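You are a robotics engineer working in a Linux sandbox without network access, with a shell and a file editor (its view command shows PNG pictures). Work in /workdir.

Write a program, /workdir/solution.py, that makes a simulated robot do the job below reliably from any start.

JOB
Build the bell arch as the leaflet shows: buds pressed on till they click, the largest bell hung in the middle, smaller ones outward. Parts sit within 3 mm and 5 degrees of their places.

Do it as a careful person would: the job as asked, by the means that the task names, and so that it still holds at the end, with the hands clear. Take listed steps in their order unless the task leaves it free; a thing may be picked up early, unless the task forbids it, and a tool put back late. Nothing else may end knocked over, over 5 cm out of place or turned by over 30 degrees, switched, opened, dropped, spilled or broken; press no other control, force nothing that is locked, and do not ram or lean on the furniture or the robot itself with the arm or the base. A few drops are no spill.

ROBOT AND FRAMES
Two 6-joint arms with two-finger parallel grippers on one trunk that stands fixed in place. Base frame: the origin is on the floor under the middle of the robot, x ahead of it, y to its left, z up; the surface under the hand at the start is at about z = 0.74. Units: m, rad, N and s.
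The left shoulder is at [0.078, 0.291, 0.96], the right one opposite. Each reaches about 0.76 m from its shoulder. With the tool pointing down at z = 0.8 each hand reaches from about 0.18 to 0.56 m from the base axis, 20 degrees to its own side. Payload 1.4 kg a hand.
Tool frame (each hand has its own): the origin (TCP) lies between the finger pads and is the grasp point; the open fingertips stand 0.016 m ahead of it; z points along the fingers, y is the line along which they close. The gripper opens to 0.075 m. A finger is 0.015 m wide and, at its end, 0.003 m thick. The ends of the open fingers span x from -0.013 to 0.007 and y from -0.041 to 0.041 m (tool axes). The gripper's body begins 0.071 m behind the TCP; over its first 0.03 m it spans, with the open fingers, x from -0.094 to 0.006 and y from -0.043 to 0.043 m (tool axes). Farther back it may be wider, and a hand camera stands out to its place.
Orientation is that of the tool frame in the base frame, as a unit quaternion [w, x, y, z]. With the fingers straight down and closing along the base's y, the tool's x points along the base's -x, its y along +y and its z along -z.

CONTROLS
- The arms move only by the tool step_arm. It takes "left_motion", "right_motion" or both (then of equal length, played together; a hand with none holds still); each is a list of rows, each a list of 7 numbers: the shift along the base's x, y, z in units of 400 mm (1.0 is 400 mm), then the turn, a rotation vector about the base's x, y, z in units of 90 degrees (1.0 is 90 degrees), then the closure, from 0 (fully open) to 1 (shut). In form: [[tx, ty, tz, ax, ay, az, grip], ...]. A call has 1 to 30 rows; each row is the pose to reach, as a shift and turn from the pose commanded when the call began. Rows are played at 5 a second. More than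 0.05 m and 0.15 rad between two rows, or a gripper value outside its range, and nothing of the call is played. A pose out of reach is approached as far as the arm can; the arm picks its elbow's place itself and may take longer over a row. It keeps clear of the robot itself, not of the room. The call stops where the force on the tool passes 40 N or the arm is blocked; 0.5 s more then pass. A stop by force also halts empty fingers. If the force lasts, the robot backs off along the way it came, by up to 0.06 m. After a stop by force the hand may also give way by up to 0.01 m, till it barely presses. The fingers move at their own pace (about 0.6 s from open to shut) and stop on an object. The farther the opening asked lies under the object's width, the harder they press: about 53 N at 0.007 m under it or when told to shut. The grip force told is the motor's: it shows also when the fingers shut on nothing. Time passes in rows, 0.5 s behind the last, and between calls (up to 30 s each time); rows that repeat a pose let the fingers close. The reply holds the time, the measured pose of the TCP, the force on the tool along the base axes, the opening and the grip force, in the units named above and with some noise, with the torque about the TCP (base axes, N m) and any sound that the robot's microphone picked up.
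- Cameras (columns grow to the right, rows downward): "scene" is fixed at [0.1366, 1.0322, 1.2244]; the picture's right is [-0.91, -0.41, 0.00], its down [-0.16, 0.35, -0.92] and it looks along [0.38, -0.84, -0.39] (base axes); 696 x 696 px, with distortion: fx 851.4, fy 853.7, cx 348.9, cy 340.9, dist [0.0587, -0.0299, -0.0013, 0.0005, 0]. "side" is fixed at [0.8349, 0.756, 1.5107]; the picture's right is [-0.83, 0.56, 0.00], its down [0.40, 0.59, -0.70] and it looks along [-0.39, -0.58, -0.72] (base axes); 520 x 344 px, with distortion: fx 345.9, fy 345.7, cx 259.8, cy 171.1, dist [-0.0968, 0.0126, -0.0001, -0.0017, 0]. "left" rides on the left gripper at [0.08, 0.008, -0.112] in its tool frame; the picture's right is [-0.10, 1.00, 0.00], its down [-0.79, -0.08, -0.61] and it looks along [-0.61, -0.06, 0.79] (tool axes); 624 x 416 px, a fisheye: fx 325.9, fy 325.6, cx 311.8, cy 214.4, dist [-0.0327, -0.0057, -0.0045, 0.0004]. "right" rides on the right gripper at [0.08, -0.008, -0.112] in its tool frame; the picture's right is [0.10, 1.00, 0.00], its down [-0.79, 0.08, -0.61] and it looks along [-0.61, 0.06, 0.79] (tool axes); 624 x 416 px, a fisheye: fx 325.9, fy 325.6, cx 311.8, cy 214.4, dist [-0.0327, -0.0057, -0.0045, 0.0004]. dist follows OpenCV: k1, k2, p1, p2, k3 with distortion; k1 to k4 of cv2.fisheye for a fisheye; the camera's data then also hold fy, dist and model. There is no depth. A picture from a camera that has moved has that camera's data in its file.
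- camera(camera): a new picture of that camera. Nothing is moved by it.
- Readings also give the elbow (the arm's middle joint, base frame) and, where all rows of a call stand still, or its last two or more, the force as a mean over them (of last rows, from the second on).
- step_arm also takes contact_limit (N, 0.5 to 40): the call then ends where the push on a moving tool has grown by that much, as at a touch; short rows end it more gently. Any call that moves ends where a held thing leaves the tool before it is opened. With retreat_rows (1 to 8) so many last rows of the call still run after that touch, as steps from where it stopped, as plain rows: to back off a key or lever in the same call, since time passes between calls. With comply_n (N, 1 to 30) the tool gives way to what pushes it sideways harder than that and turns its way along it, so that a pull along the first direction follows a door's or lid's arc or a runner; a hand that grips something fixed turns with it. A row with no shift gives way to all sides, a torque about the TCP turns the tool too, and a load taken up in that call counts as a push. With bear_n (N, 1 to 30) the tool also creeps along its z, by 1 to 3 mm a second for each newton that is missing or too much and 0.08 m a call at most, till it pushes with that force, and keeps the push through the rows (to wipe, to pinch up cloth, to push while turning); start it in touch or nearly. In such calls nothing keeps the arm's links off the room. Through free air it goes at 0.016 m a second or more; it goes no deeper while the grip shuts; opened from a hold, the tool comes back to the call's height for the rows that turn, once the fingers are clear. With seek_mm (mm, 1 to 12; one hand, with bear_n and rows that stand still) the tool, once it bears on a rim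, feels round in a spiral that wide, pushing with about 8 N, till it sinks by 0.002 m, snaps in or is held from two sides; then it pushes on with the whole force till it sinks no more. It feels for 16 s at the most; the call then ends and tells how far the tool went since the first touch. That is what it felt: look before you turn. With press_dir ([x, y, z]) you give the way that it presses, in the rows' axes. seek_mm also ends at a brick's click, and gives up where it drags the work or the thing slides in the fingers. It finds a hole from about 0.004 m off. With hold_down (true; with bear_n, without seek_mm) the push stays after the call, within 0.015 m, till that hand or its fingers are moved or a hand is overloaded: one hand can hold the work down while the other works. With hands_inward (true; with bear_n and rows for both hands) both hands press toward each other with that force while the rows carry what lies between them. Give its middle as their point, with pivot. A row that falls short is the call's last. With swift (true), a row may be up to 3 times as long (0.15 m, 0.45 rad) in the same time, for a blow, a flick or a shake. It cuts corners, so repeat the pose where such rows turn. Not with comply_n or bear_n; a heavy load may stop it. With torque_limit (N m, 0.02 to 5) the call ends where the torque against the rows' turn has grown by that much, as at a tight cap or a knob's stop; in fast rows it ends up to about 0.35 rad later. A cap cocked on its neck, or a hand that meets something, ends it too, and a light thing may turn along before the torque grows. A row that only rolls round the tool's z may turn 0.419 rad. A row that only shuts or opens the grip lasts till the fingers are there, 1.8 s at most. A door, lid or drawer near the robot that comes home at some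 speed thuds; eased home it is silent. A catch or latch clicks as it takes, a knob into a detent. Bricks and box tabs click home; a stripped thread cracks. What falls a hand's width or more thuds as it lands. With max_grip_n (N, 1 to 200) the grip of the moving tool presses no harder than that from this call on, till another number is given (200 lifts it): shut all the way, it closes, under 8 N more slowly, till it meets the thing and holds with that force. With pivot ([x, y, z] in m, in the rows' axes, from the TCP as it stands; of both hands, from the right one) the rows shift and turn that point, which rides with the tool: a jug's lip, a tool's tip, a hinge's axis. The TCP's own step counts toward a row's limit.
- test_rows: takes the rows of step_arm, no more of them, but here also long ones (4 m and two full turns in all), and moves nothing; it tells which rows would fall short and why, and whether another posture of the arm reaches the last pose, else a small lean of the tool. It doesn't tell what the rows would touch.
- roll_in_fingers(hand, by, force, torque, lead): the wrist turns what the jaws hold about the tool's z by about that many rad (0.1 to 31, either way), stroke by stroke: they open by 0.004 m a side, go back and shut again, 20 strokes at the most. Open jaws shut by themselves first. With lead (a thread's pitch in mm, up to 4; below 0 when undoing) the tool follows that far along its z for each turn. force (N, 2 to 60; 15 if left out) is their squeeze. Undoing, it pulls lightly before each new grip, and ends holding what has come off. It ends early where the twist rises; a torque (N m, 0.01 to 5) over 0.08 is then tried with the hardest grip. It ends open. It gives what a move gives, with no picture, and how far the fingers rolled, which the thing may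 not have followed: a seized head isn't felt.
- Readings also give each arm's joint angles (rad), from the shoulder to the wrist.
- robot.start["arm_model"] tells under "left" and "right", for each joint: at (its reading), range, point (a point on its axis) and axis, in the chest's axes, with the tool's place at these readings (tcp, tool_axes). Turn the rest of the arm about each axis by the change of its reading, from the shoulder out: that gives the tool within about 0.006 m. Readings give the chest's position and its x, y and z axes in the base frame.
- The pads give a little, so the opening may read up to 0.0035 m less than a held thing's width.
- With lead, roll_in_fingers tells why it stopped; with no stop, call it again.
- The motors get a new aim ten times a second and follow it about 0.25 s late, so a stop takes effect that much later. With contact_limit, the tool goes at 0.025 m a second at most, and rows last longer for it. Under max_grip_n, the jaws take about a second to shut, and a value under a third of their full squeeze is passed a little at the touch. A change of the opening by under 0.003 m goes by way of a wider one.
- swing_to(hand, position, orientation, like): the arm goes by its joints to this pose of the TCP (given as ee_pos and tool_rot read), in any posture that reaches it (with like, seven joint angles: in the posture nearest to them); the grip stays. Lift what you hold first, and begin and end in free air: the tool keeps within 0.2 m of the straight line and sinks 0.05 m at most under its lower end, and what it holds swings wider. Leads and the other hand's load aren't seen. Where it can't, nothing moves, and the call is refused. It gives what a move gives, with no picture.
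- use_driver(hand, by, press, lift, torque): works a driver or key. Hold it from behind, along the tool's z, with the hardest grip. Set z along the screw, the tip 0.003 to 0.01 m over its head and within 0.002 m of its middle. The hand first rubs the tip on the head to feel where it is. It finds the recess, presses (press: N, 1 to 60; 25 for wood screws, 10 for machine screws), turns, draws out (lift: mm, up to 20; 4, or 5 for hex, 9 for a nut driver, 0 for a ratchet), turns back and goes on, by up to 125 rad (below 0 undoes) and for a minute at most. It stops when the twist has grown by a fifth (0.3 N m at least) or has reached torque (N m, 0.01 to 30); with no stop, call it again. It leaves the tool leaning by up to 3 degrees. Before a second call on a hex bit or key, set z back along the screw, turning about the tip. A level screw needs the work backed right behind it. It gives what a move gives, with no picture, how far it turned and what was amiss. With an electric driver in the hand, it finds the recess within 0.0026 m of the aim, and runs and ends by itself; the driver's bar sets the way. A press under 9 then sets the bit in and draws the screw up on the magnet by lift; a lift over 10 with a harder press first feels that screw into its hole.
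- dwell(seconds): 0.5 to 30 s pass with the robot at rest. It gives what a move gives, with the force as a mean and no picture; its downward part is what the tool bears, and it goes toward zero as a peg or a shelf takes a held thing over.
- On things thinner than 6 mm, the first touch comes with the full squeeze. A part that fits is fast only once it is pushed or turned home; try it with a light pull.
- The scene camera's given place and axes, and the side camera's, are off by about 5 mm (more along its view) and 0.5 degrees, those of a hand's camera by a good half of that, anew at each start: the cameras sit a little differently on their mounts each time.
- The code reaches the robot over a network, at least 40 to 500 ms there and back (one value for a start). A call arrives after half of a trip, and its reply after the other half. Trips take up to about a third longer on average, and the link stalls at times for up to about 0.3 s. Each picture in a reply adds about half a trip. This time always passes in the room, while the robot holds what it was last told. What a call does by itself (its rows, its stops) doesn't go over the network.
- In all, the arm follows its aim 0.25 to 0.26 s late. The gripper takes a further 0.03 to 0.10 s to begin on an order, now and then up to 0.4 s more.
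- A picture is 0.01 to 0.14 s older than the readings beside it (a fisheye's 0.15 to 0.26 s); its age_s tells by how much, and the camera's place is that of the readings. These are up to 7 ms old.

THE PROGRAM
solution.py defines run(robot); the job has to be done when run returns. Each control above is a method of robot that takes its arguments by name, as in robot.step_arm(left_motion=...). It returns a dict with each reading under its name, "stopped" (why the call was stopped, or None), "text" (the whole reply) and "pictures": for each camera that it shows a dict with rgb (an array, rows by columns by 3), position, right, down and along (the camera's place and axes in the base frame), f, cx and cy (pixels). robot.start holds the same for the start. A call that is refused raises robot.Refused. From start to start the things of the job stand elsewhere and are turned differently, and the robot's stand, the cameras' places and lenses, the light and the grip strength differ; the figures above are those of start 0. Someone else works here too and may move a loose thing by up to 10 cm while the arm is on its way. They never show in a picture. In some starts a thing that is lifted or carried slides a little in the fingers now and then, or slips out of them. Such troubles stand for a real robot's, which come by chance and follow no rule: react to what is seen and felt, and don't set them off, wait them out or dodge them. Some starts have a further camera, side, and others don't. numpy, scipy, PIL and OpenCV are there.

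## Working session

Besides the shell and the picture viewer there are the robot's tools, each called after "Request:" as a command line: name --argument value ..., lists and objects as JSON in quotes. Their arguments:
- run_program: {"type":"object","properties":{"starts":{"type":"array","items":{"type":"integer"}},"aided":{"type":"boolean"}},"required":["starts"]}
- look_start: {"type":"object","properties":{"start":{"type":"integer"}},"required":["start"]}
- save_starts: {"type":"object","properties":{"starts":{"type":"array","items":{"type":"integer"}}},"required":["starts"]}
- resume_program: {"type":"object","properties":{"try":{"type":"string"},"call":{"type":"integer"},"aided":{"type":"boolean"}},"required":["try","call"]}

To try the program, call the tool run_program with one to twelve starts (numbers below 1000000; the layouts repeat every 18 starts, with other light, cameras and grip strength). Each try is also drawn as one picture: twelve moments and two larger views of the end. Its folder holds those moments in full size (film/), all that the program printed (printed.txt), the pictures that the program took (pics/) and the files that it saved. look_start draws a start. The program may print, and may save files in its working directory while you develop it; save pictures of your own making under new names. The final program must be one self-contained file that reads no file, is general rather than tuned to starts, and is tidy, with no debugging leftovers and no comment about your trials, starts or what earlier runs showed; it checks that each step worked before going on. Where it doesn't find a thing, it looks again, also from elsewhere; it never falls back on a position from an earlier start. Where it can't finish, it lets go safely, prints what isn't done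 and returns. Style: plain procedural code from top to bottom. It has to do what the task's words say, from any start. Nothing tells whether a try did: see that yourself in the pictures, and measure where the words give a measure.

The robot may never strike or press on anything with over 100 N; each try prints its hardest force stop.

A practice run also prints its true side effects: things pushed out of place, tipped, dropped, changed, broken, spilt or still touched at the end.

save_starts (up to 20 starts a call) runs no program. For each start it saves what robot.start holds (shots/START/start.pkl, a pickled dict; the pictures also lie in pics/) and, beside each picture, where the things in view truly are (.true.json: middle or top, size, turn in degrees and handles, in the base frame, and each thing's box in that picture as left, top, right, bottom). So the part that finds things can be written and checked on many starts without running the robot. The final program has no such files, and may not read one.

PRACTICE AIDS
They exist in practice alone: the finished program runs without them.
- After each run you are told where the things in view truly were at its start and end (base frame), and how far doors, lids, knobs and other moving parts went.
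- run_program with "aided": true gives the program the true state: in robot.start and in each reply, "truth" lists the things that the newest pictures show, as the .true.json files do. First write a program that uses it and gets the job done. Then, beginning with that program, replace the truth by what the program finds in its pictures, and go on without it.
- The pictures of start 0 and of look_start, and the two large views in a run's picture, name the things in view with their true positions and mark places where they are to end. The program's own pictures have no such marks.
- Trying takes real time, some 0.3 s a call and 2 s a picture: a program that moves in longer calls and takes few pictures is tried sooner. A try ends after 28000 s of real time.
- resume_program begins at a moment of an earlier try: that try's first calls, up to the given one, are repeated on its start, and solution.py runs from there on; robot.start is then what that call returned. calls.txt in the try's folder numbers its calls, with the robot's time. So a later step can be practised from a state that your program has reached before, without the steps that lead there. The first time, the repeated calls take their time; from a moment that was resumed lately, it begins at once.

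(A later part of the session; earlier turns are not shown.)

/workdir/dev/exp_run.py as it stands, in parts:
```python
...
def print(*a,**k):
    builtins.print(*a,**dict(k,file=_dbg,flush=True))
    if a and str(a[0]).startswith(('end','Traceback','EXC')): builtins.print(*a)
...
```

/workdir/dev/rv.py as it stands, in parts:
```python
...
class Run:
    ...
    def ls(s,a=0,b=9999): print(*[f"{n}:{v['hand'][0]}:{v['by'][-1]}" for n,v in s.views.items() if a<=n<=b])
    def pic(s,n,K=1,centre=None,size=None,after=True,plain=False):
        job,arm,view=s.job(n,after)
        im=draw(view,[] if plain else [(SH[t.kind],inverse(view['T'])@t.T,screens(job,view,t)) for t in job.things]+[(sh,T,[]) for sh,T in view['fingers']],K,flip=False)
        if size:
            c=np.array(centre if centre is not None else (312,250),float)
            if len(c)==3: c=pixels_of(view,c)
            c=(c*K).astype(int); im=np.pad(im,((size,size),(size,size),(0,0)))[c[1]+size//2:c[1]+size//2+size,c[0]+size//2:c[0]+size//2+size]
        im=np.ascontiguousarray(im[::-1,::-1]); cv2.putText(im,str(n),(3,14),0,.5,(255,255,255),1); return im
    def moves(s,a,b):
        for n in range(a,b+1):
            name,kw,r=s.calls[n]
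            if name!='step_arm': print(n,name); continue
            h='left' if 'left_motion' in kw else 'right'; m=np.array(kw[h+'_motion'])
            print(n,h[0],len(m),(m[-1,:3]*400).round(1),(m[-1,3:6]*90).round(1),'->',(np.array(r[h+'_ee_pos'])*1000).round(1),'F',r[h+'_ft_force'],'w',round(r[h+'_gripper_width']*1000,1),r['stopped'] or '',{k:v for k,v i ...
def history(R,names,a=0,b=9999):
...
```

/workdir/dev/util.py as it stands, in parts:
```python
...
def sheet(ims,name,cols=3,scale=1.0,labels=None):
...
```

Request:
run_program --starts '[188,182,183,119,206,201,209,198,199,204,208,213]' --aided true

```text
start 188: the program ran to its end; ended at 963 s after 498 calls; force stops 0; side effects: none; picture: runs/026_start188/film.png
truly, at the start (base frame, m): rosewood plinth middle [0.39, 0.245, 0.775], turned -88.0 degrees; turned post middle [0.541, 0.192, 0.755], turned 33.0 degrees; turned post middle [0.232, -0.01, 0.847], turned 88.0 degrees; lintel middle [0.235, 0.241, 0.799], turned -88.0 degrees; tiny brass bell middle [0.233, -0.108, 0.78], turned 14.0 degrees; small brass bell middle [0.266, 0.657, 0.783], turned -23.0 degrees; medium brass bell middle [0.442, -0.072, 0.786], turned 179.0 degrees; large brass bell middle [0.193, 0.619, 0.789], turned 103.0 degrees; medium brass bell middle [0.283, 0.59, 0.786], turned 164.0 degrees; small brass bell middle [0.306, -0.007, 0.783], turned -88.0 degrees; tiny brass bell middle [0.27, -0.15, 0.78], turned 23.0 degrees; brass bud middle [0.374, 0.525, 0.778], turned -126.0 degrees; brass bud middle [0.324, -0.155, 0.778], turned -120.0 degrees; blue felt board middle [0.32, 0.244, 0.755], turned -88.0 degrees
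truly, at the end (base frame, m): rosewood plinth middle [0.39, 0.245, 0.775], turned -88.0 degrees; turned post middle [0.404, 0.41, 0.862], turned -153.0 degrees; turned post middle [0.413, 0.081, 0.862], turned 119.0 degrees; lintel middle [0.389, 0.245, 0.95], turned -88.0 degrees; tiny brass bell middle [0.375, 0.116, 0.91], turned -88.0 degrees; small brass bell middle [0.369, 0.331, 0.907], turned -88.0 degrees; medium brass bell middle [0.373, 0.202, 0.905], turned -88.0 degrees; large brass bell middle [0.372, 0.245, 0.902], turned 92.0 degrees; medium brass bell middle [0.37, 0.287, 0.905], turned 92.0 degrees; small brass bell middle [0.374, 0.159, 0.907], turned -88.0 degrees; tiny brass bell middle [0.368, 0.374, 0.91], turned 92.0 degrees; brass bud middle [0.404, 0.41, 0.961], turned -90.0 degrees; brass bud middle [0.413, 0.081, 0.961], turned -152.0 degrees; blue felt board middle [0.32, 0.244, 0.755], turned -88.0 degrees
end 498 962.9 1612 left []

start 182: the program ran to its end; ended at 517 s after 248 calls; force stops 0; side effects: none; picture: runs/026_start182/film.png
truly, at the start (base frame, m): rosewood plinth middle [0.459, 0.2, 0.775], turned 101.0 degrees; turned post middle [0.526, 0.557, 0.847], turned 59.0 degrees; turned post middle [0.432, -0.178, 0.847], turned 116.0 degrees; lintel middle [0.29, 0.209, 0.799], turned -90.0 degrees; tiny brass bell middle [0.289, -0.066, 0.78], turned -146.0 degrees; small brass bell middle [0.286, 0.511, 0.783], turned 148.0 degrees; medium brass bell middle [0.492, -0.193, 0.786], turned 3.0 degrees; large brass bell middle [0.457, 0.701, 0.752], turned -4.0 degrees; medium brass bell middle [0.347, 0.562, 0.786], turned -80.0 degrees; small brass bell middle [0.274, -0.012, 0.783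], turned 115.0 degrees; tiny brass bell middle [0.355, -0.21, 0.78], turned -51.0 degrees; brass bud middle [0.426, 0.548, 0.778], turned 46.0 degrees; brass bud middle [0.568, -0.093, 0.75], turned 76.0 degrees; blue felt board middle [0.374, 0.21, 0.755], turned -90.0 degrees
truly, at the end (base frame, m): rosewood plinth middle [0.459, 0.2, 0.775], turned 101.0 degrees; turned post middle [0.41, 0.358, 0.862], turned 39.0 degrees; turned post middle [0.474, 0.035, 0.862], turned 138.0 degrees; lintel middle [0.461, 0.2, 0.95], turned 101.0 degrees; tiny brass bell middle [0.289, -0.066, 0.78], turned -146.0 degrees; small brass bell middle [0.286, 0.511, 0.783], turned 148.0 degrees; medium brass bell middle [0.492, -0.193, 0.786], turned 3.0 degrees; large brass bell middle [0.457, 0.701, 0.752], turned -4.0 degrees; medium brass bell middle [0.347, 0.562, 0.786], turned -80.0 degrees; small brass bell middle [0.274, -0.012, 0.783], turned 115.0 degrees; tiny brass bell middle [0.355, -0.21, 0.78], turned -51.0 degrees; brass bud middle [0.474, 0.035, 0.961], turned -63.0 degrees; brass bud middle [0.556, -0.092, 0.754], turned 104.0 degrees; blue felt board middle [0.374, 0.21, 0.755], turned -90.0 degrees
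end 248 516.5 1086 left ['bud', 'large', 'medium', 'small', 'tiny']

start 183: the program ran to its end; ended at 1315 s after 729 calls; force stops 1, the hardest at 40 N; side effects: none; picture: runs/026_start183/film.png
truly, at the start (base frame, m): rosewood plinth middle [0.383, 0.059, 0.775], turned -91.0 degrees; turned post middle [0.532, 0.236, 0.755], turned 27.0 degrees; turned post middle [0.298, -0.049, 0.847], turned 146.0 degrees; lintel middle [0.229, 0.062, 0.799], turned -91.0 degrees; tiny brass bell middle [0.185, -0.188, 0.78], turned -114.0 degrees; small brass bell middle [0.463, 0.47, 0.783], turned -12.0 degrees; medium brass bell middle [0.339, -0.332, 0.786], turned 92.0 degrees; large brass bell middle [0.369, 0.515, 0.777], turned -119.0 degrees; medium brass bell middle [0.205, 0.353, 0.786], turned -48.0 degrees; small brass bell middle [0.324, -0.184, 0.783], turned 37.0 degrees; tiny brass bell middle [0.273, -0.42, 0.747], turned -51.0 degrees; brass bud middle [0.27, 0.391, 0.778], turned 93.0 degrees; brass bud middle [0.481, -0.263, 0.76], turned -128.0 degrees; blue felt board middle [0.313, 0.06, 0.755], turned -91.0 degrees; bell arch leaflet middle [0.67, 0.253, 0.873], turned -74.0 degrees
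truly, at the end (base frame, m): rosewood plinth middle [0.384, 0.059, 0.775], turned -91.0 degrees; turned post middle [0.405, 0.224, 0.862], turned 62.0 degrees; turned post middle [0.399, -0.106, 0.862], turned 128.0 degrees; lintel middle [0.383, 0.059, 0.95], turned -91.0 degrees; tiny brass bell middle [0.368, 0.188, 0.91], turned 88.0 degrees; small brass bell middle [0.364, -0.027, 0.907], turned -91.0 degrees; medium brass bell middle [0.365, 0.016, 0.905], turned 89.0 degrees; large brass bell middle [0.365, 0.059, 0.902], turned 89.0 degrees; medium brass bell middle [0.366, 0.102, 0.905], turned -91.0 degrees; small brass bell middle [0.367, 0.145, 0.907], turned 89.0 degrees; tiny brass bell middle [0.363, -0.07, 0.91], turned 89.0 degrees; brass bud middle [0.405, 0.224, 0.961], turned -52.0 degrees; brass bud middle [0.399, -0.106, 0.961], turned -36.0 degrees
end 729 1315.2 2164 left []

start 119: the program ran to its end; ended at 928 s after 514 calls; force stops 1, the hardest at 44 N; side effects: none; picture: runs/026_start119/film.png
truly, at the start (base frame, m): rosewood plinth middle [0.441, 0.044, 0.775], turned -87.0 degrees; turned post middle [0.531, 0.204, 0.83], turned 172.0 degrees; turned post middle [0.648, -0.187, 0.755], turned 92.0 degrees; lintel middle [0.278, 0.012, 0.792], turned 105.0 degrees; tiny brass bell middle [0.283, -0.214, 0.78], turned -87.0 degrees; small brass bell middle [0.354, 0.381, 0.783], turned -75.0 degrees; medium brass bell middle [0.521, -0.297, 0.786], turned 66.0 degrees; large brass bell middle [0.298, 0.361, 0.789], turned -93.0 degrees; medium brass bell middle [0.394, 0.273, 0.786], turned -108.0 degrees; small brass bell middle [0.238, -0.217, 0.783], turned 86.0 degrees; tiny brass bell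 middle [0.327, -0.384, 0.78], turned 17.0 degrees; brass bud middle [0.257, 0.418, 0.778], turned -139.0 degrees; brass bud middle [0.341, -0.336, 0.778], turned 3.0 degrees; blue felt board middle [0.371, 0.041, 0.755], turned -87.0 degrees
truly, at the end (base frame, m): rosewood plinth middle [0.441, 0.044, 0.775], turned -87.0 degrees; turned post middle [0.452, 0.209, 0.862], turned 169.0 degrees; turned post middle [0.467, -0.12, 0.862], turned 168.0 degrees; lintel middle [0.44, 0.043, 0.95], turned -87.0 degrees; tiny brass bell middle [0.417, 0.171, 0.91], turned 93.0 degrees; small brass bell middle [0.419, 0.128, 0.907], turned -87.0 degrees; medium brass bell middle [0.425, -0.001, 0.905], turned 93.0 degrees; large brass bell middle [0.423, 0.042, 0.902], turned -87.0 degrees; medium brass bell middle [0.421, 0.085, 0.905], turned -87.0 degrees; small brass bell middle [0.427, -0.043, 0.907], turned 93.0 degrees; tiny brass bell middle [0.429, -0.087, 0.91], turned 93.0 degrees; brass bud middle [0.452, 0.209, 0.961], turned 46.0 degrees; brass bud middle [0.467, -0.12, 0.961], turned 131.0 degrees
end 514 927.9 1651 left []

start 206: the program ran to its end; ended at 970 s after 497 calls; force stops 0; side effects: none; picture: runs/026_start206/film.png
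truly, at the start (base frame, m): rosewood plinth middle [0.39, 0.245, 0.775], turned -88.0 degrees; turned post middle [0.541, 0.192, 0.755], turned 33.0 degrees; turned post middle [0.232, -0.01, 0.847], turned 88.0 degrees; lintel middle [0.235, 0.241, 0.799], turned -88.0 degrees; tiny brass bell middle [0.233, -0.108, 0.78], turned 14.0 degrees; small brass bell middle [0.266, 0.657, 0.783], turned -23.0 degrees; medium brass bell middle [0.442, -0.072, 0.786], turned 179.0 degrees; large brass bell middle [0.193, 0.619, 0.789], turned 103.0 degrees; medium brass bell middle [0.283, 0.59, 0.786], turned 164.0 degrees; small brass bell middle [0.306, -0.007, 0.783], turned -88.0 degrees; tiny brass bell middle [0.27, -0.15, 0.78], turned 23.0 degrees; brass bud middle [0.374, 0.525, 0.778], turned -126.0 degrees; brass bud middle [0.324, -0.155, 0.778], turned -120.0 degrees; blue felt board middle [0.32, 0.244, 0.755], turned -88.0 degrees; bell arch leaflet middle [0.687, 0.354, 0.873], turned -78.0 degrees
truly, at the end (base frame, m): rosewood plinth middle [0.39, 0.245, 0.775], turned -88.0 degrees; turned post middle [0.404, 0.41, 0.862], turned -153.0 degrees; turned post middle [0.413, 0.081, 0.862], turned 116.0 degrees; lintel middle [0.389, 0.245, 0.95], turned -88.0 degrees; tiny brass bell middle [0.375, 0.116, 0.91], turned -88.0 degrees; small brass bell middle [0.369, 0.331, 0.907], turned -88.0 degrees; medium brass bell middle [0.373, 0.201, 0.905], turned -88.0 degrees; large brass bell middle [0.372, 0.244, 0.902], turned 92.0 degrees; medium brass bell middle [0.37, 0.287, 0.905], turned 92.0 degrees; small brass bell middle [0.374, 0.158, 0.907], turned -88.0 degrees; tiny brass bell middle [0.368, 0.373, 0.91], turned 92.0 degrees; brass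 bud middle [0.404, 0.41, 0.961], turned -74.0 degrees; brass bud middle [0.413, 0.081, 0.961], turned -146.0 degrees; blue felt board middle [0.32, 0.244, 0.755], turned -88.0 degrees
end 497 970.1 1639 left []

start 201: the program ran to its end; ended at 1076 s after 554 calls; force stops 0; side effects: none; picture: runs/026_start201/film.png
truly, at the start (base frame, m): rosewood plinth middle [0.383, 0.059, 0.775], turned -91.0 degrees; turned post middle [0.532, 0.236, 0.755], turned 27.0 degrees; turned post middle [0.298, -0.05, 0.847], turned 146.0 degrees; lintel middle [0.229, 0.062, 0.799], turned -91.0 degrees; tiny brass bell middle [0.185, -0.188, 0.78], turned -114.0 degrees; small brass bell middle [0.463, 0.469, 0.783], turned -12.0 degrees; medium brass bell middle [0.339, -0.332, 0.786], turned 92.0 degrees; large brass bell middle [0.37, 0.515, 0.777], turned -119.0 degrees; medium brass bell middle [0.205, 0.353, 0.786], turned -48.0 degrees; small brass bell middle [0.324, -0.184, 0.783], turned 37.0 degrees; tiny brass bell middle [0.273, -0.42, 0.747], turned -51.0 degrees; brass bud middle [0.271, 0.391, 0.778], turned 93.0 degrees; brass bud middle [0.481, -0.263, 0.76], turned -128.0 degrees; blue felt board middle [0.313, 0.06, 0.755], turned -91.0 degrees; bell arch leaflet middle [0.67, 0.253, 0.873], turned -74.0 degrees
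truly, at the end (base frame, m): rosewood plinth middle [0.384, 0.059, 0.775], turned -91.0 degrees; turned post middle [0.405, 0.224, 0.862], turned -14.0 degrees; turned post middle [0.399, -0.106, 0.862], turned 127.0 degrees; lintel middle [0.383, 0.059, 0.95], turned -91.0 degrees; tiny brass bell middle [0.368, 0.188, 0.91], turned 89.0 degrees; small brass bell middle [0.364, -0.027, 0.907], turned -91.0 degrees; medium brass bell middle [0.365, 0.016, 0.905], turned 89.0 degrees; large brass bell middle [0.365, 0.059, 0.902], turned 89.0 degrees; medium brass bell middle [0.366, 0.103, 0.905], turned -91.0 degrees; small brass bell middle [0.367, 0.145, 0.907], turned 89.0 degrees; tiny brass bell middle [0.363, -0.07, 0.91], turned 89.0 degrees; brass bud middle [0.405, 0.224, 0.961], turned -46.0 degrees; brass bud middle [0.399, -0.106, 0.961], turned -38.0 degrees
end 554 1076.0 1824 left []

start 209: the program ran to its end; ended at 816 s after 502 calls; force stops 0; side effects: none; picture: runs/026_start209/film.png
truly, at the start (base frame, m): rosewood plinth middle [0.441, 0.044, 0.775], turned -87.0 degrees; turned post middle [0.531, 0.204, 0.83], turned 172.0 degrees; turned post middle [0.648, -0.187, 0.755], turned 92.0 degrees; lintel middle [0.278, 0.012, 0.792], turned 105.0 degrees; tiny brass bell middle [0.283, -0.214, 0.78], turned -87.0 degrees; small brass bell middle [0.354, 0.381, 0.783], turned -75.0 degrees; medium brass bell middle [0.521, -0.297, 0.786], turned 66.0 degrees; large brass bell middle [0.298, 0.361, 0.789], turned -93.0 degrees; medium brass bell middle [0.394, 0.273, 0.786], turned -108.0 degrees; small brass bell middle [0.238, -0.217, 0.783], turned 86.0 degrees; tiny brass bell middle [0.327, -0.384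, 0.78], turned 17.0 degrees; brass bud middle [0.257, 0.418, 0.778], turned -139.0 degrees; brass bud middle [0.341, -0.336, 0.778], turned 3.0 degrees; blue felt board middle [0.371, 0.041, 0.755], turned -87.0 degrees
truly, at the end (base frame, m): rosewood plinth middle [0.441, 0.044, 0.775], turned -87.0 degrees; turned post middle [0.451, 0.21, 0.862], turned 162.0 degrees; turned post middle [0.467, -0.12, 0.862], turned -167.0 degrees; lintel middle [0.44, 0.044, 0.95], turned -87.0 degrees; tiny brass bell middle [0.416, 0.172, 0.91], turned 93.0 degrees; small brass bell middle [0.418, 0.129, 0.907], turned -87.0 degrees; medium brass bell middle [0.424, 0.0, 0.905], turned 93.0 degrees; large brass bell middle [0.422, 0.043, 0.902], turned -87.0 degrees; medium brass bell middle [0.42, 0.086, 0.905], turned -88.0 degrees; small brass bell middle [0.427, -0.043, 0.907], turned 93.0 degrees; tiny brass bell middle [0.429, -0.086, 0.91], turned 93.0 degrees; brass bud middle [0.451, 0.21, 0.961], turned 42.0 degrees; brass bud middle [0.467, -0.12, 0.961], turned 150.0 degrees
end 502 816.0 1516 left []

start 198: the program ran to its end; ended at 1094 s after 536 calls; force stops 0; side effects: none; picture: runs/026_start198/film.png
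truly, at the start (base frame, m): rosewood plinth middle [0.481, 0.198, 0.775], turned -90.0 degrees; turned post middle [0.562, 0.586, 0.847], turned -155.0 degrees; turned post middle [0.398, -0.205, 0.847], turned -97.0 degrees; lintel middle [0.326, 0.198, 0.799], turned -90.0 degrees; tiny brass bell middle [0.311, -0.052, 0.78], turned -90.0 degrees; small brass bell middle [0.633, 0.5, 0.748], turned -94.0 degrees; medium brass bell middle [0.627, -0.156, 0.75], turned 82.0 degrees; large brass bell middle [0.446, 0.565, 0.789], turned -78.0 degrees; medium brass bell middle [0.419, 0.445, 0.786], turned -21.0 degrees; small brass bell middle [0.363, -0.058, 0.783], turned 144.0 degrees; tiny brass bell middle [0.343, -0.231, 0.78], turned 163.0 degrees; brass bud middle [0.555, 0.435, 0.778], turned 67.0 degrees; brass bud middle [0.282, -0.159, 0.778], turned -107.0 degrees; blue felt board middle [0.411, 0.198, 0.755], turned -90.0 degrees
truly, at the end (base frame, m): rosewood plinth middle [0.481, 0.198, 0.775], turned -90.0 degrees; turned post middle [0.499, 0.364, 0.862], turned 157.0 degrees; turned post middle [0.499, 0.034, 0.862], turned -103.0 degrees; lintel middle [0.48, 0.199, 0.95], turned -90.0 degrees; tiny brass bell middle [0.462, 0.07, 0.91], turned -90.0 degrees; small brass bell middle [0.462, 0.113, 0.907], turned -90.0 degrees; medium brass bell middle [0.462, 0.156, 0.905], turned 90.0 degrees; large brass bell middle [0.462, 0.199, 0.902], turned -90.0 degrees; medium brass bell middle [0.462, 0.241, 0.905], turned -90.0 degrees; small brass bell middle [0.462, 0.285, 0.907], turned 90.0 degrees; tiny brass bell middle [0.462, 0.328, 0.91], turned -90.0 degrees; brass bud middle [0.499, 0.364, 0.961], turned 159.0 degrees; brass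 bud middle [0.499, 0.034, 0.961], turned -98.0 degrees; blue felt board middle [0.411, 0.198, 0.755], turned -90.0 degrees
end 536 1093.5 1847 left []

start 199: the program ran to its end; ended at 1008 s after 562 calls; force stops 0; side effects: none; picture: runs/026_start199/film.png
truly, at the start (base frame, m): rosewood plinth middle [0.446, 0.08, 0.775], turned -87.0 degrees; turned post middle [0.429, 0.489, 0.847], turned -4.0 degrees; turned post middle [0.525, -0.202, 0.847], turned 152.0 degrees; lintel middle [0.292, 0.039, 0.79], turned 93.0 degrees; tiny brass bell middle [0.301, -0.189, 0.78], turned 151.0 degrees; small brass bell middle [0.346, 0.446, 0.783], turned -150.0 degrees; medium brass bell middle [0.417, -0.296, 0.786], turned 168.0 degrees; large brass bell middle [0.577, 0.35, 0.752], turned 75.0 degrees; medium brass bell middle [0.264, 0.414, 0.786], turned -102.0 degrees; small brass bell middle [0.592, -0.063, 0.748], turned -98.0 degrees; tiny brass bell middle [0.362, -0.299, 0.78], turned 160.0 degrees; brass bud middle [0.234, 0.307, 0.778], turned 88.0 degrees; brass bud middle [0.282, -0.324, 0.778], turned 61.0 degrees; blue felt board middle [0.376, 0.076, 0.755], turned -87.0 degrees
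truly, at the end (base frame, m): rosewood plinth middle [0.446, 0.08, 0.775], turned -87.0 degrees; turned post middle [0.455, 0.246, 0.862], turned -39.0 degrees; turned post middle [0.473, -0.084, 0.862], turned 167.0 degrees; lintel middle [0.445, 0.08, 0.95], turned -87.0 degrees; tiny brass bell middle [0.434, -0.049, 0.91], turned 91.0 degrees; small brass bell middle [0.423, 0.165, 0.907], turned 93.0 degrees; medium brass bell middle [0.43, 0.036, 0.905], turned 93.0 degrees; large brass bell middle [0.428, 0.079, 0.902], turned 93.0 degrees; medium brass bell middle [0.425, 0.122, 0.905], turned -87.0 degrees; small brass bell middle [0.432, -0.006, 0.907], turned -87.0 degrees; tiny brass bell middle [0.42, 0.208, 0.91], turned -87.0 degrees; brass bud middle [0.455, 0.246, 0.961], turned 102.0 degrees; brass bud middle [0.473, -0.084, 0.961], turned -154.0 degrees
end 562 1007.8 1821 left []

start 204: the program ran to its end; ended at 1233 s after 566 calls; force stops 0; side effects: none; picture: runs/026_start204/film.png
truly, at the start (base frame, m): rosewood plinth middle [0.479, 0.091, 0.775], turned -91.0 degrees; turned post middle [0.368, 0.451, 0.847], turned 4.0 degrees; turned post middle [0.605, -0.265, 0.83], turned 5.0 degrees; lintel middle [0.324, 0.092, 0.799], turned -91.0 degrees; tiny brass bell middle [0.279, -0.181, 0.78], turned -167.0 degrees; small brass bell middle [0.267, 0.418, 0.783], turned 11.0 degrees; medium brass bell middle [0.399, -0.162, 0.786], turned 55.0 degrees; large brass bell middle [0.495, 0.583, 0.752], turned 175.0 degrees; medium brass bell middle [0.385, 0.38, 0.786], turned 99.0 degrees; small brass bell middle [0.392, 0.026, 0.783], turned -30.0 degrees; tiny brass bell middle [0.438, -0.25,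 0.78], turned -122.0 degrees; brass bud middle [0.383, 0.557, 0.75], turned -5.0 degrees; brass bud middle [0.408, -0.331, 0.778], turned -107.0 degrees; blue felt board middle [0.409, 0.092, 0.755], turned -91.0 degrees
truly, at the end (base frame, m): rosewood plinth middle [0.479, 0.091, 0.775], turned -91.0 degrees; turned post middle [0.499, 0.255, 0.862], turned -30.0 degrees; turned post middle [0.496, -0.075, 0.862], turned 35.0 degrees; lintel middle [0.478, 0.09, 0.95], turned -91.0 degrees; tiny brass bell middle [0.462, 0.219, 0.91], turned -91.0 degrees; small brass bell middle [0.46, 0.004, 0.907], turned -91.0 degrees; medium brass bell middle [0.46, 0.047, 0.905], turned 89.0 degrees; large brass bell middle [0.461, 0.09, 0.902], turned 89.0 degrees; medium brass bell middle [0.461, 0.133, 0.905], turned 89.0 degrees; small brass bell middle [0.461, 0.176, 0.907], turned 89.0 degrees; tiny brass bell middle [0.459, -0.039, 0.91], turned -91.0 degrees; brass bud middle [0.499, 0.255, 0.961], turned 144.0 degrees; brass bud middle [0.496, -0.075, 0.961], turned -37.0 degrees
end 566 1232.4 1920 left []

start 208: the program ran to its end; ended at 970 s after 549 calls; force stops 0; side effects: none; picture: runs/026_start208/film.png
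truly, at the start (base frame, m): rosewood plinth middle [0.379, 0.038, 0.775], turned -89.0 degrees; turned post middle [0.226, 0.425, 0.847], turned 18.0 degrees; turned post middle [0.517, -0.324, 0.83], turned -156.0 degrees; lintel middle [0.224, 0.036, 0.799], turned -89.0 degrees; tiny brass bell middle [0.206, -0.235, 0.78], turned -11.0 degrees; small brass bell middle [0.462, 0.228, 0.783], turned 38.0 degrees; medium brass bell middle [0.359, -0.265, 0.786], turned -98.0 degrees; large brass bell middle [0.423, 0.463, 0.789], turned 174.0 degrees; medium brass bell middle [0.273, 0.293, 0.786], turned -41.0 degrees; small brass bell middle [0.288, -0.202, 0.783], turned -99.0 degrees; tiny brass bell middle [0.304, -0.332, 0.78], turned -144.0 degrees; brass bud middle [0.462, 0.15, 0.778], turned -33.0 degrees; brass bud middle [0.514, -0.249, 0.76], turned 131.0 degrees; bell arch leaflet middle [0.634, 0.26, 0.873], turned -81.0 degrees; blue felt board middle [0.309, 0.037, 0.755], turned -89.0 degrees
truly, at the end (base frame, m): rosewood plinth middle [0.379, 0.038, 0.775], turned -89.0 degrees; turned post middle [0.394, 0.204, 0.862], turned -38.0 degrees; turned post middle [0.4, -0.127, 0.862], turned -126.0 degrees; lintel middle [0.378, 0.039, 0.95], turned -89.0 degrees; tiny brass bell middle [0.358, 0.167, 0.91], turned -89.0 degrees; small brass bell middle [0.359, 0.124, 0.907], turned 91.0 degrees; medium brass bell middle [0.361, -0.005, 0.905], turned -89.0 degrees; large brass bell middle [0.361, 0.038, 0.902], turned 91.0 degrees; medium brass bell middle [0.36, 0.081, 0.905], turned 91.0 degrees; small brass bell middle [0.362, -0.048, 0.907], turned -89.0 degrees; tiny brass bell middle [0.363, -0.091, 0.91], turned -89.0 degrees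; brass bud middle [0.394, 0.204, 0.961], turned -15.0 degrees; brass bud middle [0.4, -0.127, 0.961], turned -175.0 degrees
end 549 970.3 1689 left []

start 213: the program ran to its end; ended at 852 s after 565 calls; force stops 0; side effects: none; picture: runs/026_start213/film.png
truly, at the start (base frame, m): rosewood plinth middle [0.483, 0.047, 0.775], turned -92.0 degrees; turned post middle [0.514, 0.452, 0.847], turned -35.0 degrees; turned post middle [0.415, -0.351, 0.847], turned 117.0 degrees; lintel middle [0.329, 0.051, 0.799], turned -92.0 degrees; tiny brass bell middle [0.306, -0.198, 0.78], turned -92.0 degrees; small brass bell middle [0.452, 0.442, 0.783], turned -167.0 degrees; medium brass bell middle [0.561, -0.232, 0.786], turned 115.0 degrees; large brass bell middle [0.367, 0.435, 0.789], turned 51.0 degrees; medium brass bell middle [0.399, 0.125, 0.786], turned -105.0 degrees; small brass bell middle [0.284, -0.262, 0.783], turned -158.0 degrees; tiny brass bell middle [0.35, -0.326, 0.78], turned -80.0 degrees; brass bud middle [0.476, 0.345, 0.778], turned -128.0 degrees; brass bud middle [0.547, -0.305, 0.778], turned 36.0 degrees; blue felt board middle [0.413, 0.049, 0.755], turned -92.0 degrees
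truly, at the end (base frame, m): rosewood plinth middle [0.484, 0.047, 0.775], turned -92.0 degrees; turned post middle [0.507, 0.211, 0.862], turned -66.0 degrees; turned post middle [0.497, -0.118, 0.862], turned 156.0 degrees; lintel middle [0.483, 0.047, 0.95], turned -92.0 degrees; tiny brass bell middle [0.469, 0.176, 0.91], turned 88.0 degrees; small brass bell middle [0.463, -0.039, 0.907], turned 88.0 degrees; medium brass bell middle [0.464, 0.004, 0.905], turned 88.0 degrees; large brass bell middle [0.465, 0.047, 0.902], turned 88.0 degrees; medium brass bell middle [0.466, 0.09, 0.905], turned -92.0 degrees; small brass bell middle [0.468, 0.133, 0.907], turned -92.0 degrees; tiny brass bell middle [0.461, -0.082, 0.91], turned -92.0 degrees; brass bud middle [0.507, 0.211, 0.961], turned 161.0 degrees; brass bud middle [0.497, -0.118, 0.961], turned 115.0 degrees
end 565 852.0 1547 left []
```

```bash
cd /workdir; cat runs/026_start182/dbg.txt | tail -40; cat dev/brief.sh; cd dev; cat > t129.py <<'E'
from rv import *
for run in sys.argv[1:]:
    R=Run(run)
    for n,(name,kw,r) in R.calls.items():
        if r.get('stopped'):
            print(run,n,r['stopped'],[v['by'] for k,v in R.views.items() if k<n][-1]); R.moves(n-3,n+1)
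E
python t129.py 026_start183 026_start119
```

```text
  down 1.2
  check post 0.7 226 [-2.4 -2.   1. ] [-0.1  0.1  0. ]
#112 t178 r448 lintel rest left crest 0 p0.0 m0.3 from [309. 209. 784.]
  take [-0.4  0.7  0.2] 7.8
#132 t217 r516 lintel goal 0 left hooks 16 p0.0 m0.2 from [292. 240. 776.]
  take [-0.5 -0.4  0.5] 46.6
  unwedge [ 0.1  4.5 -0. ]
  lower 0 0 False [-1.4 -0.7  2.4] [ 6.3 -0.8  1.3] []
  lower -1 0 True [-1.4 -0.  11.1] [-2.7 -0.3 -2.3] []
  home 8.2 [ 6.6 -2.6 -0.7]
  home 0.4 [ 6.2 -1.5  0.6]
  down 0.6
  check lintel 0.55 708 [-0.1  0.2 -0.8] [-0.1  0.3 -0. ]
#180 t280 r643 bud goal 1 left base 30 p0.0 m0.2 from [426. 548. 773.]
  take [ 0.3 -0.6 -0.5] 20.4
  lower 0 0 True [0.  0.3 6.4] [ 0.5 -0.9  1. ] []
  press [ 0.3 -0.3  3.6] [ 8.9 -3.9  2.7] []
  press [-3.6  2.8  6.8] [ 4.6 -0.8  7.5] ['snap']
  check bud 0.58 64 [ 0.3 -0.5 -0.5] [-0.1  0.  -0. ]
#207 t321 r742 bud rest right side 121 p0.0 m1.3 from [564. -93. 751.]
  take [-0.4  1.6  0.5] 20.7
  failed 0.0 []
  LOSE #222-226 bud [548. -93. 789.] [551. -90. 759.]
no move bud
  LOSE #226-230 bud [551. -90. 759.] [553. -92. 758.]
#230 t405 r900 bud rest right side 142 p0.0 m3.5 from [553. -92. 760.]
#232 t439 r951 bud rest right side 142 p0.0 m1.5 from [554. -89. 763.]
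  unseen
  LOSE #235-239 bud [554. -89. 763.] [554. -83. 754.]
no move bud
  LOSE #239-243 bud [554. -83. 754.] [552. -91. 759.]
no move bud
  LOSE #243-247 bud [552. -91. 759.] [552. -90. 759.]
Not done: 1 of 2 bud
Not done: 1 of 1 large
Not done: 2 of 2 medium
Not done: 2 of 2 small
Not done: 2 of 2 tiny
Not done: the arch was not seen to stand upright
end 248 516.5 1086 left ['bud', 'large', 'medium', 'small', 'tiny']
#!/bin/bash
# compact trace of a dev run
awk '/^#/{printf "\n%s %s %s %s %s %s %s: ",$1,$4,$5,$6,$7,$8,$9; next} {if($1=="lower") printf "L%s,%s:%s ",$2,$3,substr($4,1,1); else if($1=="home") printf "h%s ",$2; else if($1=="down") printf "D%s ",$2; else if ($1=="check") printf "C%s ",$3; else if($1=="unwedge"||$1=="hang"||$1=="failed"||$1=="LOSE"||$1=="FAULT"||$1=="blocked"||$1=="unseen"||$1=="no"||$1=="lean"||$1=="pressed"||$1=="REFUSED") {$1=$1; printf "%s; ",$0} else if($1=="press") printf "p"}' /workdir/runs/$1/dbg.txt; echo
026_start183 639 stopped in row 3 (right hand): the force on the tool passed its limit at 40 N (the readings are from after the stop); the commanded pose is now the measured one ['do_move', 'take', 'approach']
636 r 3 [ 24.8  -0.8 -11.5] [0.2 2.1 0.7] -> [ 369.  -267.2  794.8] F [-3.8, 0.6, 2.3] w 41.6   
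637 camera
638 r 3 [  7.4  -0.7 -13.2] [-4.7  0.3 -0.1] -> [ 375.9 -266.3  780.7] F [-3.7, -1.7, 2.3] w 41.6   
639 r 3 [  7.6  -4.2 -11.1] [1.3 0.4 0.2] -> [ 382.6 -266.5  778.8] F [-0.1, 0.7, 1.8] w 41.6 stopped in row 3 (right hand): the force on the tool passed its limit at 40 N (the readings are from after the stop); the commanded pose is now the measured one {'stops so far': '1, the hardest at 40 N', 'stopped in row 3 (right hand)': 'the force on the tool passed its limit at 40 N (the readings are from after the stop); the commanded pose is now the measured one'} 
640 r 2 [-0. -0. -0.] [-0.  0.  0.] -> [ 382.6 -266.5  778.9] F [-0.4, 0.7, -0.3] w 22.4  {'stops so far': '1, the hardest at 40 N'} {'max_grip_n': 20.0}
026_start119 442 stopped in row 3 (right hand): the force on the tool passed its limit at 44 N (the readings are from after the stop); the commanded pose is now the measured one ['do_move', 'take', 'approach']
439 r 3 [ 18.5  -7.5 -11.4] [-1.8 -0.7 -0.5] -> [ 317.3 -382.4  779.8] F [-4.5, -0.4, 3.4] w 41.3   
440 r 3 [ -1.1  -8.8 -13.4] [-0.7  0.6  0.2] -> [ 316.8 -384.7  777.9] F [-8.9, 4.9, 26.1] w 41.3   
441 r 3 [ 4.5 -0.5 -6.5] [ 0.3 -1.  -1.6] -> [ 315.4 -384.3  774.6] F [-12.3, 6.5, 34.8] w 41.3   
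442 r 3 [ 4.8 -1.7 -3.6] [-0.3 -1.   0. ] -> [ 317.  -384.   778.9] F [-2.3, 2.0, 10.5] w 41.3 stopped in row 3 (right hand): the force on the tool passed its limit at 44 N (the readings are from after the stop); the commanded pose is now the measured one {'stops so far': '1, the hardest at 44 N', 'stopped in row 3 (right hand)': 'the force on the tool passed its limit at 44 N (the readings are from after the stop); the commanded pose is now the measured one'} 
443 r 7 [-12.9   7.4  73.6] [ 1.5 -3.8  1.3] -> [ 299.5 -376.3  840.8] F [-0.3, 1.2, -2.4] w 41.3  {'stops so far': '1, the hardest at 44 N'} 
```

```bash
cd /workdir/dev && cat > t130.py <<'E'
from rv import *
R=Run('026_start183'); history(R,['bell'],620,660); 
ims=[R.pic(n) for n in (635,637,642) if n in R.views]; R.ls(625,660)
R=Run('026_start119'); R.ls(425,455); R.moves(430,446); history(R,['tiny'],425,455)
ims+=[R.pic(n) for n in sorted(R.views) if 432<=n<=447][:3]
R=Run('026_start182'); R.ls(207,248); history(R,['bud'],200,248); R.moves(214,223)
ims+=[R.pic(n) for n in sorted(R.views) if 208<=n<=240][:6]
sheet(ims,'a',3)
E
python t130.py; grep -A6 -E "^#(6[23][0-9]) " ../runs/026_start183/dbg.txt;  grep -A6 -E "^#(4[234][0-9]) " ../runs/026_start119/dbg.txt
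```

```text
626 ass bell [185, -188, 780] -114.0 0 | 626 ass bell [361, -27, 907] -92.0 1 | 626 ass bell [362, 16, 905] 89.0 1 | 626 ass bell [362, 59, 902] 87.0 1 | 626 ass bell [364, 102, 905] -90.0 1 | 626 ass bell [364, 145, 907] 88.0 1 | 626 ass bell [263, -422, 782] -54.0 103 | 628 ass bell [376, -270, 790] -87.0 106 | 633 ass bell [376, -271, 765] -87.0 104 | 643 ass bell [362, 16, 905] 88.0 0 | 643 ass bell [363, 59, 902] 87.0 1 | 643 ass bell [362, -271, 801] -86.0 103 | 646 ass bell [388, -328, 808] 139.0 18 | 651 ass bell [386, -333, 780] 138.0 0 | 
626:r:do_move 628:r:set_down 633:r:set_down 635:r:approach 637:r:approach 643:r:do_move 646:r:set_down 651:r:set_down 653:r:approach 655:r:approach
425:l:line_up 430:l:hang 433:l:check_goal 436:r:approach 438:r:approach 445:r:look_at 447:r:look_at 449:r:look_at 451:r:approach 453:r:approach
430 camera
431 l 2 [ 1.  -0.4  2.7] [-0.2 -0.4  0. ] -> [412.7 169.2 934.4] F [-1.8, 0.6, 1.0] w 33.3   {'max_grip_n': 200}
432 l 5 [-28.2  -3.9  53.7] [-0.8 -2.   1. ] -> [384.6 168.  971.2] F [1.6, 0.5, -2.8] w 33.3   
433 camera
434 l 15 [-163.4  330.4   38.2] [-8.6 26.1 42.5] -> [ 219.9  496.2 1020.5] F [-0.9, -2.1, -1.7] w 33.3   
435 r 9 [  90.9  121.7 -191.5] [  7.  -12.5 -16.7] -> [ 299.1 -373.6  843.8] F [0.1, -2.1, 2.1] w 41.3   
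436 camera
437 r 6 [ 11.3  -5.3 -48. ] [-1.1  0.1 -0.2] -> [ 311.7 -379.1  795.6] F [-1.2, -0.3, 2.2] w 41.3   
438 camera
439 r 3 [ 18.5  -7.5 -11.4] [-1.8 -0.7 -0.5] -> [ 317.3 -382.4  779.8] F [-4.5, -0.4, 3.4] w 41.3   
440 r 3 [ -1.1  -8.8 -13.4] [-0.7  0.6  0.2] -> [ 316.8 -384.7  777.9] F [-8.9, 4.9, 26.1] w 41.3   
441 r 3 [ 4.5 -0.5 -6.5] [ 0.3 -1.  -1.6] -> [ 315.4 -384.3  774.6] F [-12.3, 6.5, 34.8] w 41.3   
442 r 3 [ 4.8 -1.7 -3.6] [-0.3 -1.   0. ] -> [ 317.  -384.   778.9] F [-2.3, 2.0, 10.5] w 41.3 stopped in row 3 (right hand): the force on the tool passed its limit at 44 N (the readings are from after the stop); the commanded pose is now the measured one {'stops so far': '1, the hardest at 44 N', 'stopped in row 3 (right hand)': 'the force on the tool passed its limit at 44 N (the readings are from after the stop); the commanded pose is now the measured one'} 
443 r 7 [-12.9   7.4  73.6] [ 1.5 -3.8  1.3] -> [ 299.5 -376.3  840.8] F [-0.3, 1.2, -2.4] w 41.3  {'stops so far': '1, the hardest at 44 N'} 
444 r 10 [-32.6  11.7  54.2] [ 0.9 24.  50.1] -> [ 266.6 -368.4  900.9] F [-3.4, 0.5, -0.7] w 74.9  {'stops so far': '1, the hardest at 44 N'} 
445 camera
446 r 4 [ 21.2   0.6 -10.7] [-0.  -1.9 -1.5] -> [ 280.6 -367.2  891.4] F [-4.2, 0.4, -1.0] w 74.9  {'stops so far': '1, the hardest at 44 N'} 
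425 ass bell [387, 170, 920] 94.0 3 | 425 ass bell [327, -384, 780] 17.0 0 | 430 ass bell [412, 170, 915] 90.0 2 | 433 ass bell [411, 172, 909] 90.0 0 | 445 ass bell [410, 172, 909] 90.0 0 | 
207:l:check_goal 210:r:approach 212:r:approach 219:r:do_move 224:r:look_at 226:r:look_at 228:r:look_at 230:r:look_at 232:r:approach 234:r:approach 237:r:look_at 239:r:look_at 241:r:look_at 243:r:look_at 245:r:look_at 247:r:look_at
207 rass bud [474, 35, 961] -63.0 0 | 207 rass bud [568, -93, 750] 76.0 95 | 219 rass bud [556, -92, 754] 104.0 131 | 
214 r 3 [ 11.7   3.8 -10.1] [ 0.7 -1.6  0.1] -> [555.  -94.6 757.5] F [-8.1, -2.6, 1.0] w 40.3   
215 r 6 [-7.8 -8.1 -7. ] [-1.9  0.7 -0.6] -> [555.6 -96.  755.9] F [0.5, 1.4, 4.0] w 40.3   
216 r 2 [1.2 0.4 2. ] [ 0.1 -0.3  0. ] -> [555.6 -96.9 755.4] F [-1.1, 1.4, 3.0] w 20.7   {'max_grip_n': 200.0}
217 r 2 [0. 0. 0.] [ 0. -0.  0.] -> [555.7 -97.  755.4] F [-0.7, 1.2, 2.5] w 20.7   {'max_grip_n': 200.0}
218 r 6 [-13.9   9.3  60.7] [ 0.9 -1.1 -0.3] -> [544.1 -97.1 791.6] F [8.0, 2.3, -1.5] w 0.0   
219 camera
220 r 2 [-0.5 -0.2 -2.4] [-0.1  0.2  0. ] -> [543.6 -97.4 790.8] F [1.8, -0.2, 0.5] w 0.0 stopped in row 1 (right hand): the held thing left the tool; the commanded pose is now the measured one {'stopped in row 1 (right hand)': 'the held thing left the tool; the commanded pose is now the measured one'} 
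221 r 2 [0. 0. 0.] [ 0. -0.  0.] -> [543.7 -97.6 790.7] F [-0.1, 0.1, -0.6] w 30.0   {'max_grip_n': 200}
222 r 5 [-22.6  -0.6  54.1] [-0.3 -0.7 -0.5] -> [525.9 -97.9 832.9] F [8.1, 2.3, -1.0] w 30.0   
223 r 10 [-42.5 -22.8  47.6] [-8.1  5.2 47.4] -> [ 476.4 -127.5  875.2] F [-0.4, -0.1, -2.5] w 75.1   
#633 t1101 r1898 tiny rest right skirt -65 p-18.0 m1.3 from [ 384. -272.  769.]
  reach [ 1.8 -4.1 -6.9] [-0.1  0.7  1.8]
  take [ 1.6 -4.2 -7. ] 22.4
#651 t1149 r1951 tiny goal -3 right ring 40 p0.0 m0.4 from [ 383. -332.  769.]
  take [ 0.9 -0.1  0.7] 21.3
  glide [-0.3  0.6 -0.5]
  glide [0.3 1.  0.6]
#433 t719 r1320 tiny rest right rim 0 p0.0 m2.0 from [ 329. -391.  753.]
  reach [  4.8  -2.1 -11.3] [-2.3  2.  10.5]
  blocked
no move tiny
  LOSE #445-449 tiny [ 328. -387.  750.] [ 326. -385.  768.]
#449 t794 r1464 tiny goal -3 right ring 40 p0.0 m0.4 from [ 326. -385.  769.]
  take [-0.6 -0.1  0.3] 21.5
  glide [0.4 1.  1.5]
  glide [0.2 0.4 0.5]
  glide [-0.3  0.9 -0.8]
  hang [ 0.2 -0.2  6.5]
  check tiny 0.62 129 [ 3.1 -0.4 -0.6] [-2.   2.9 -1.3]
```

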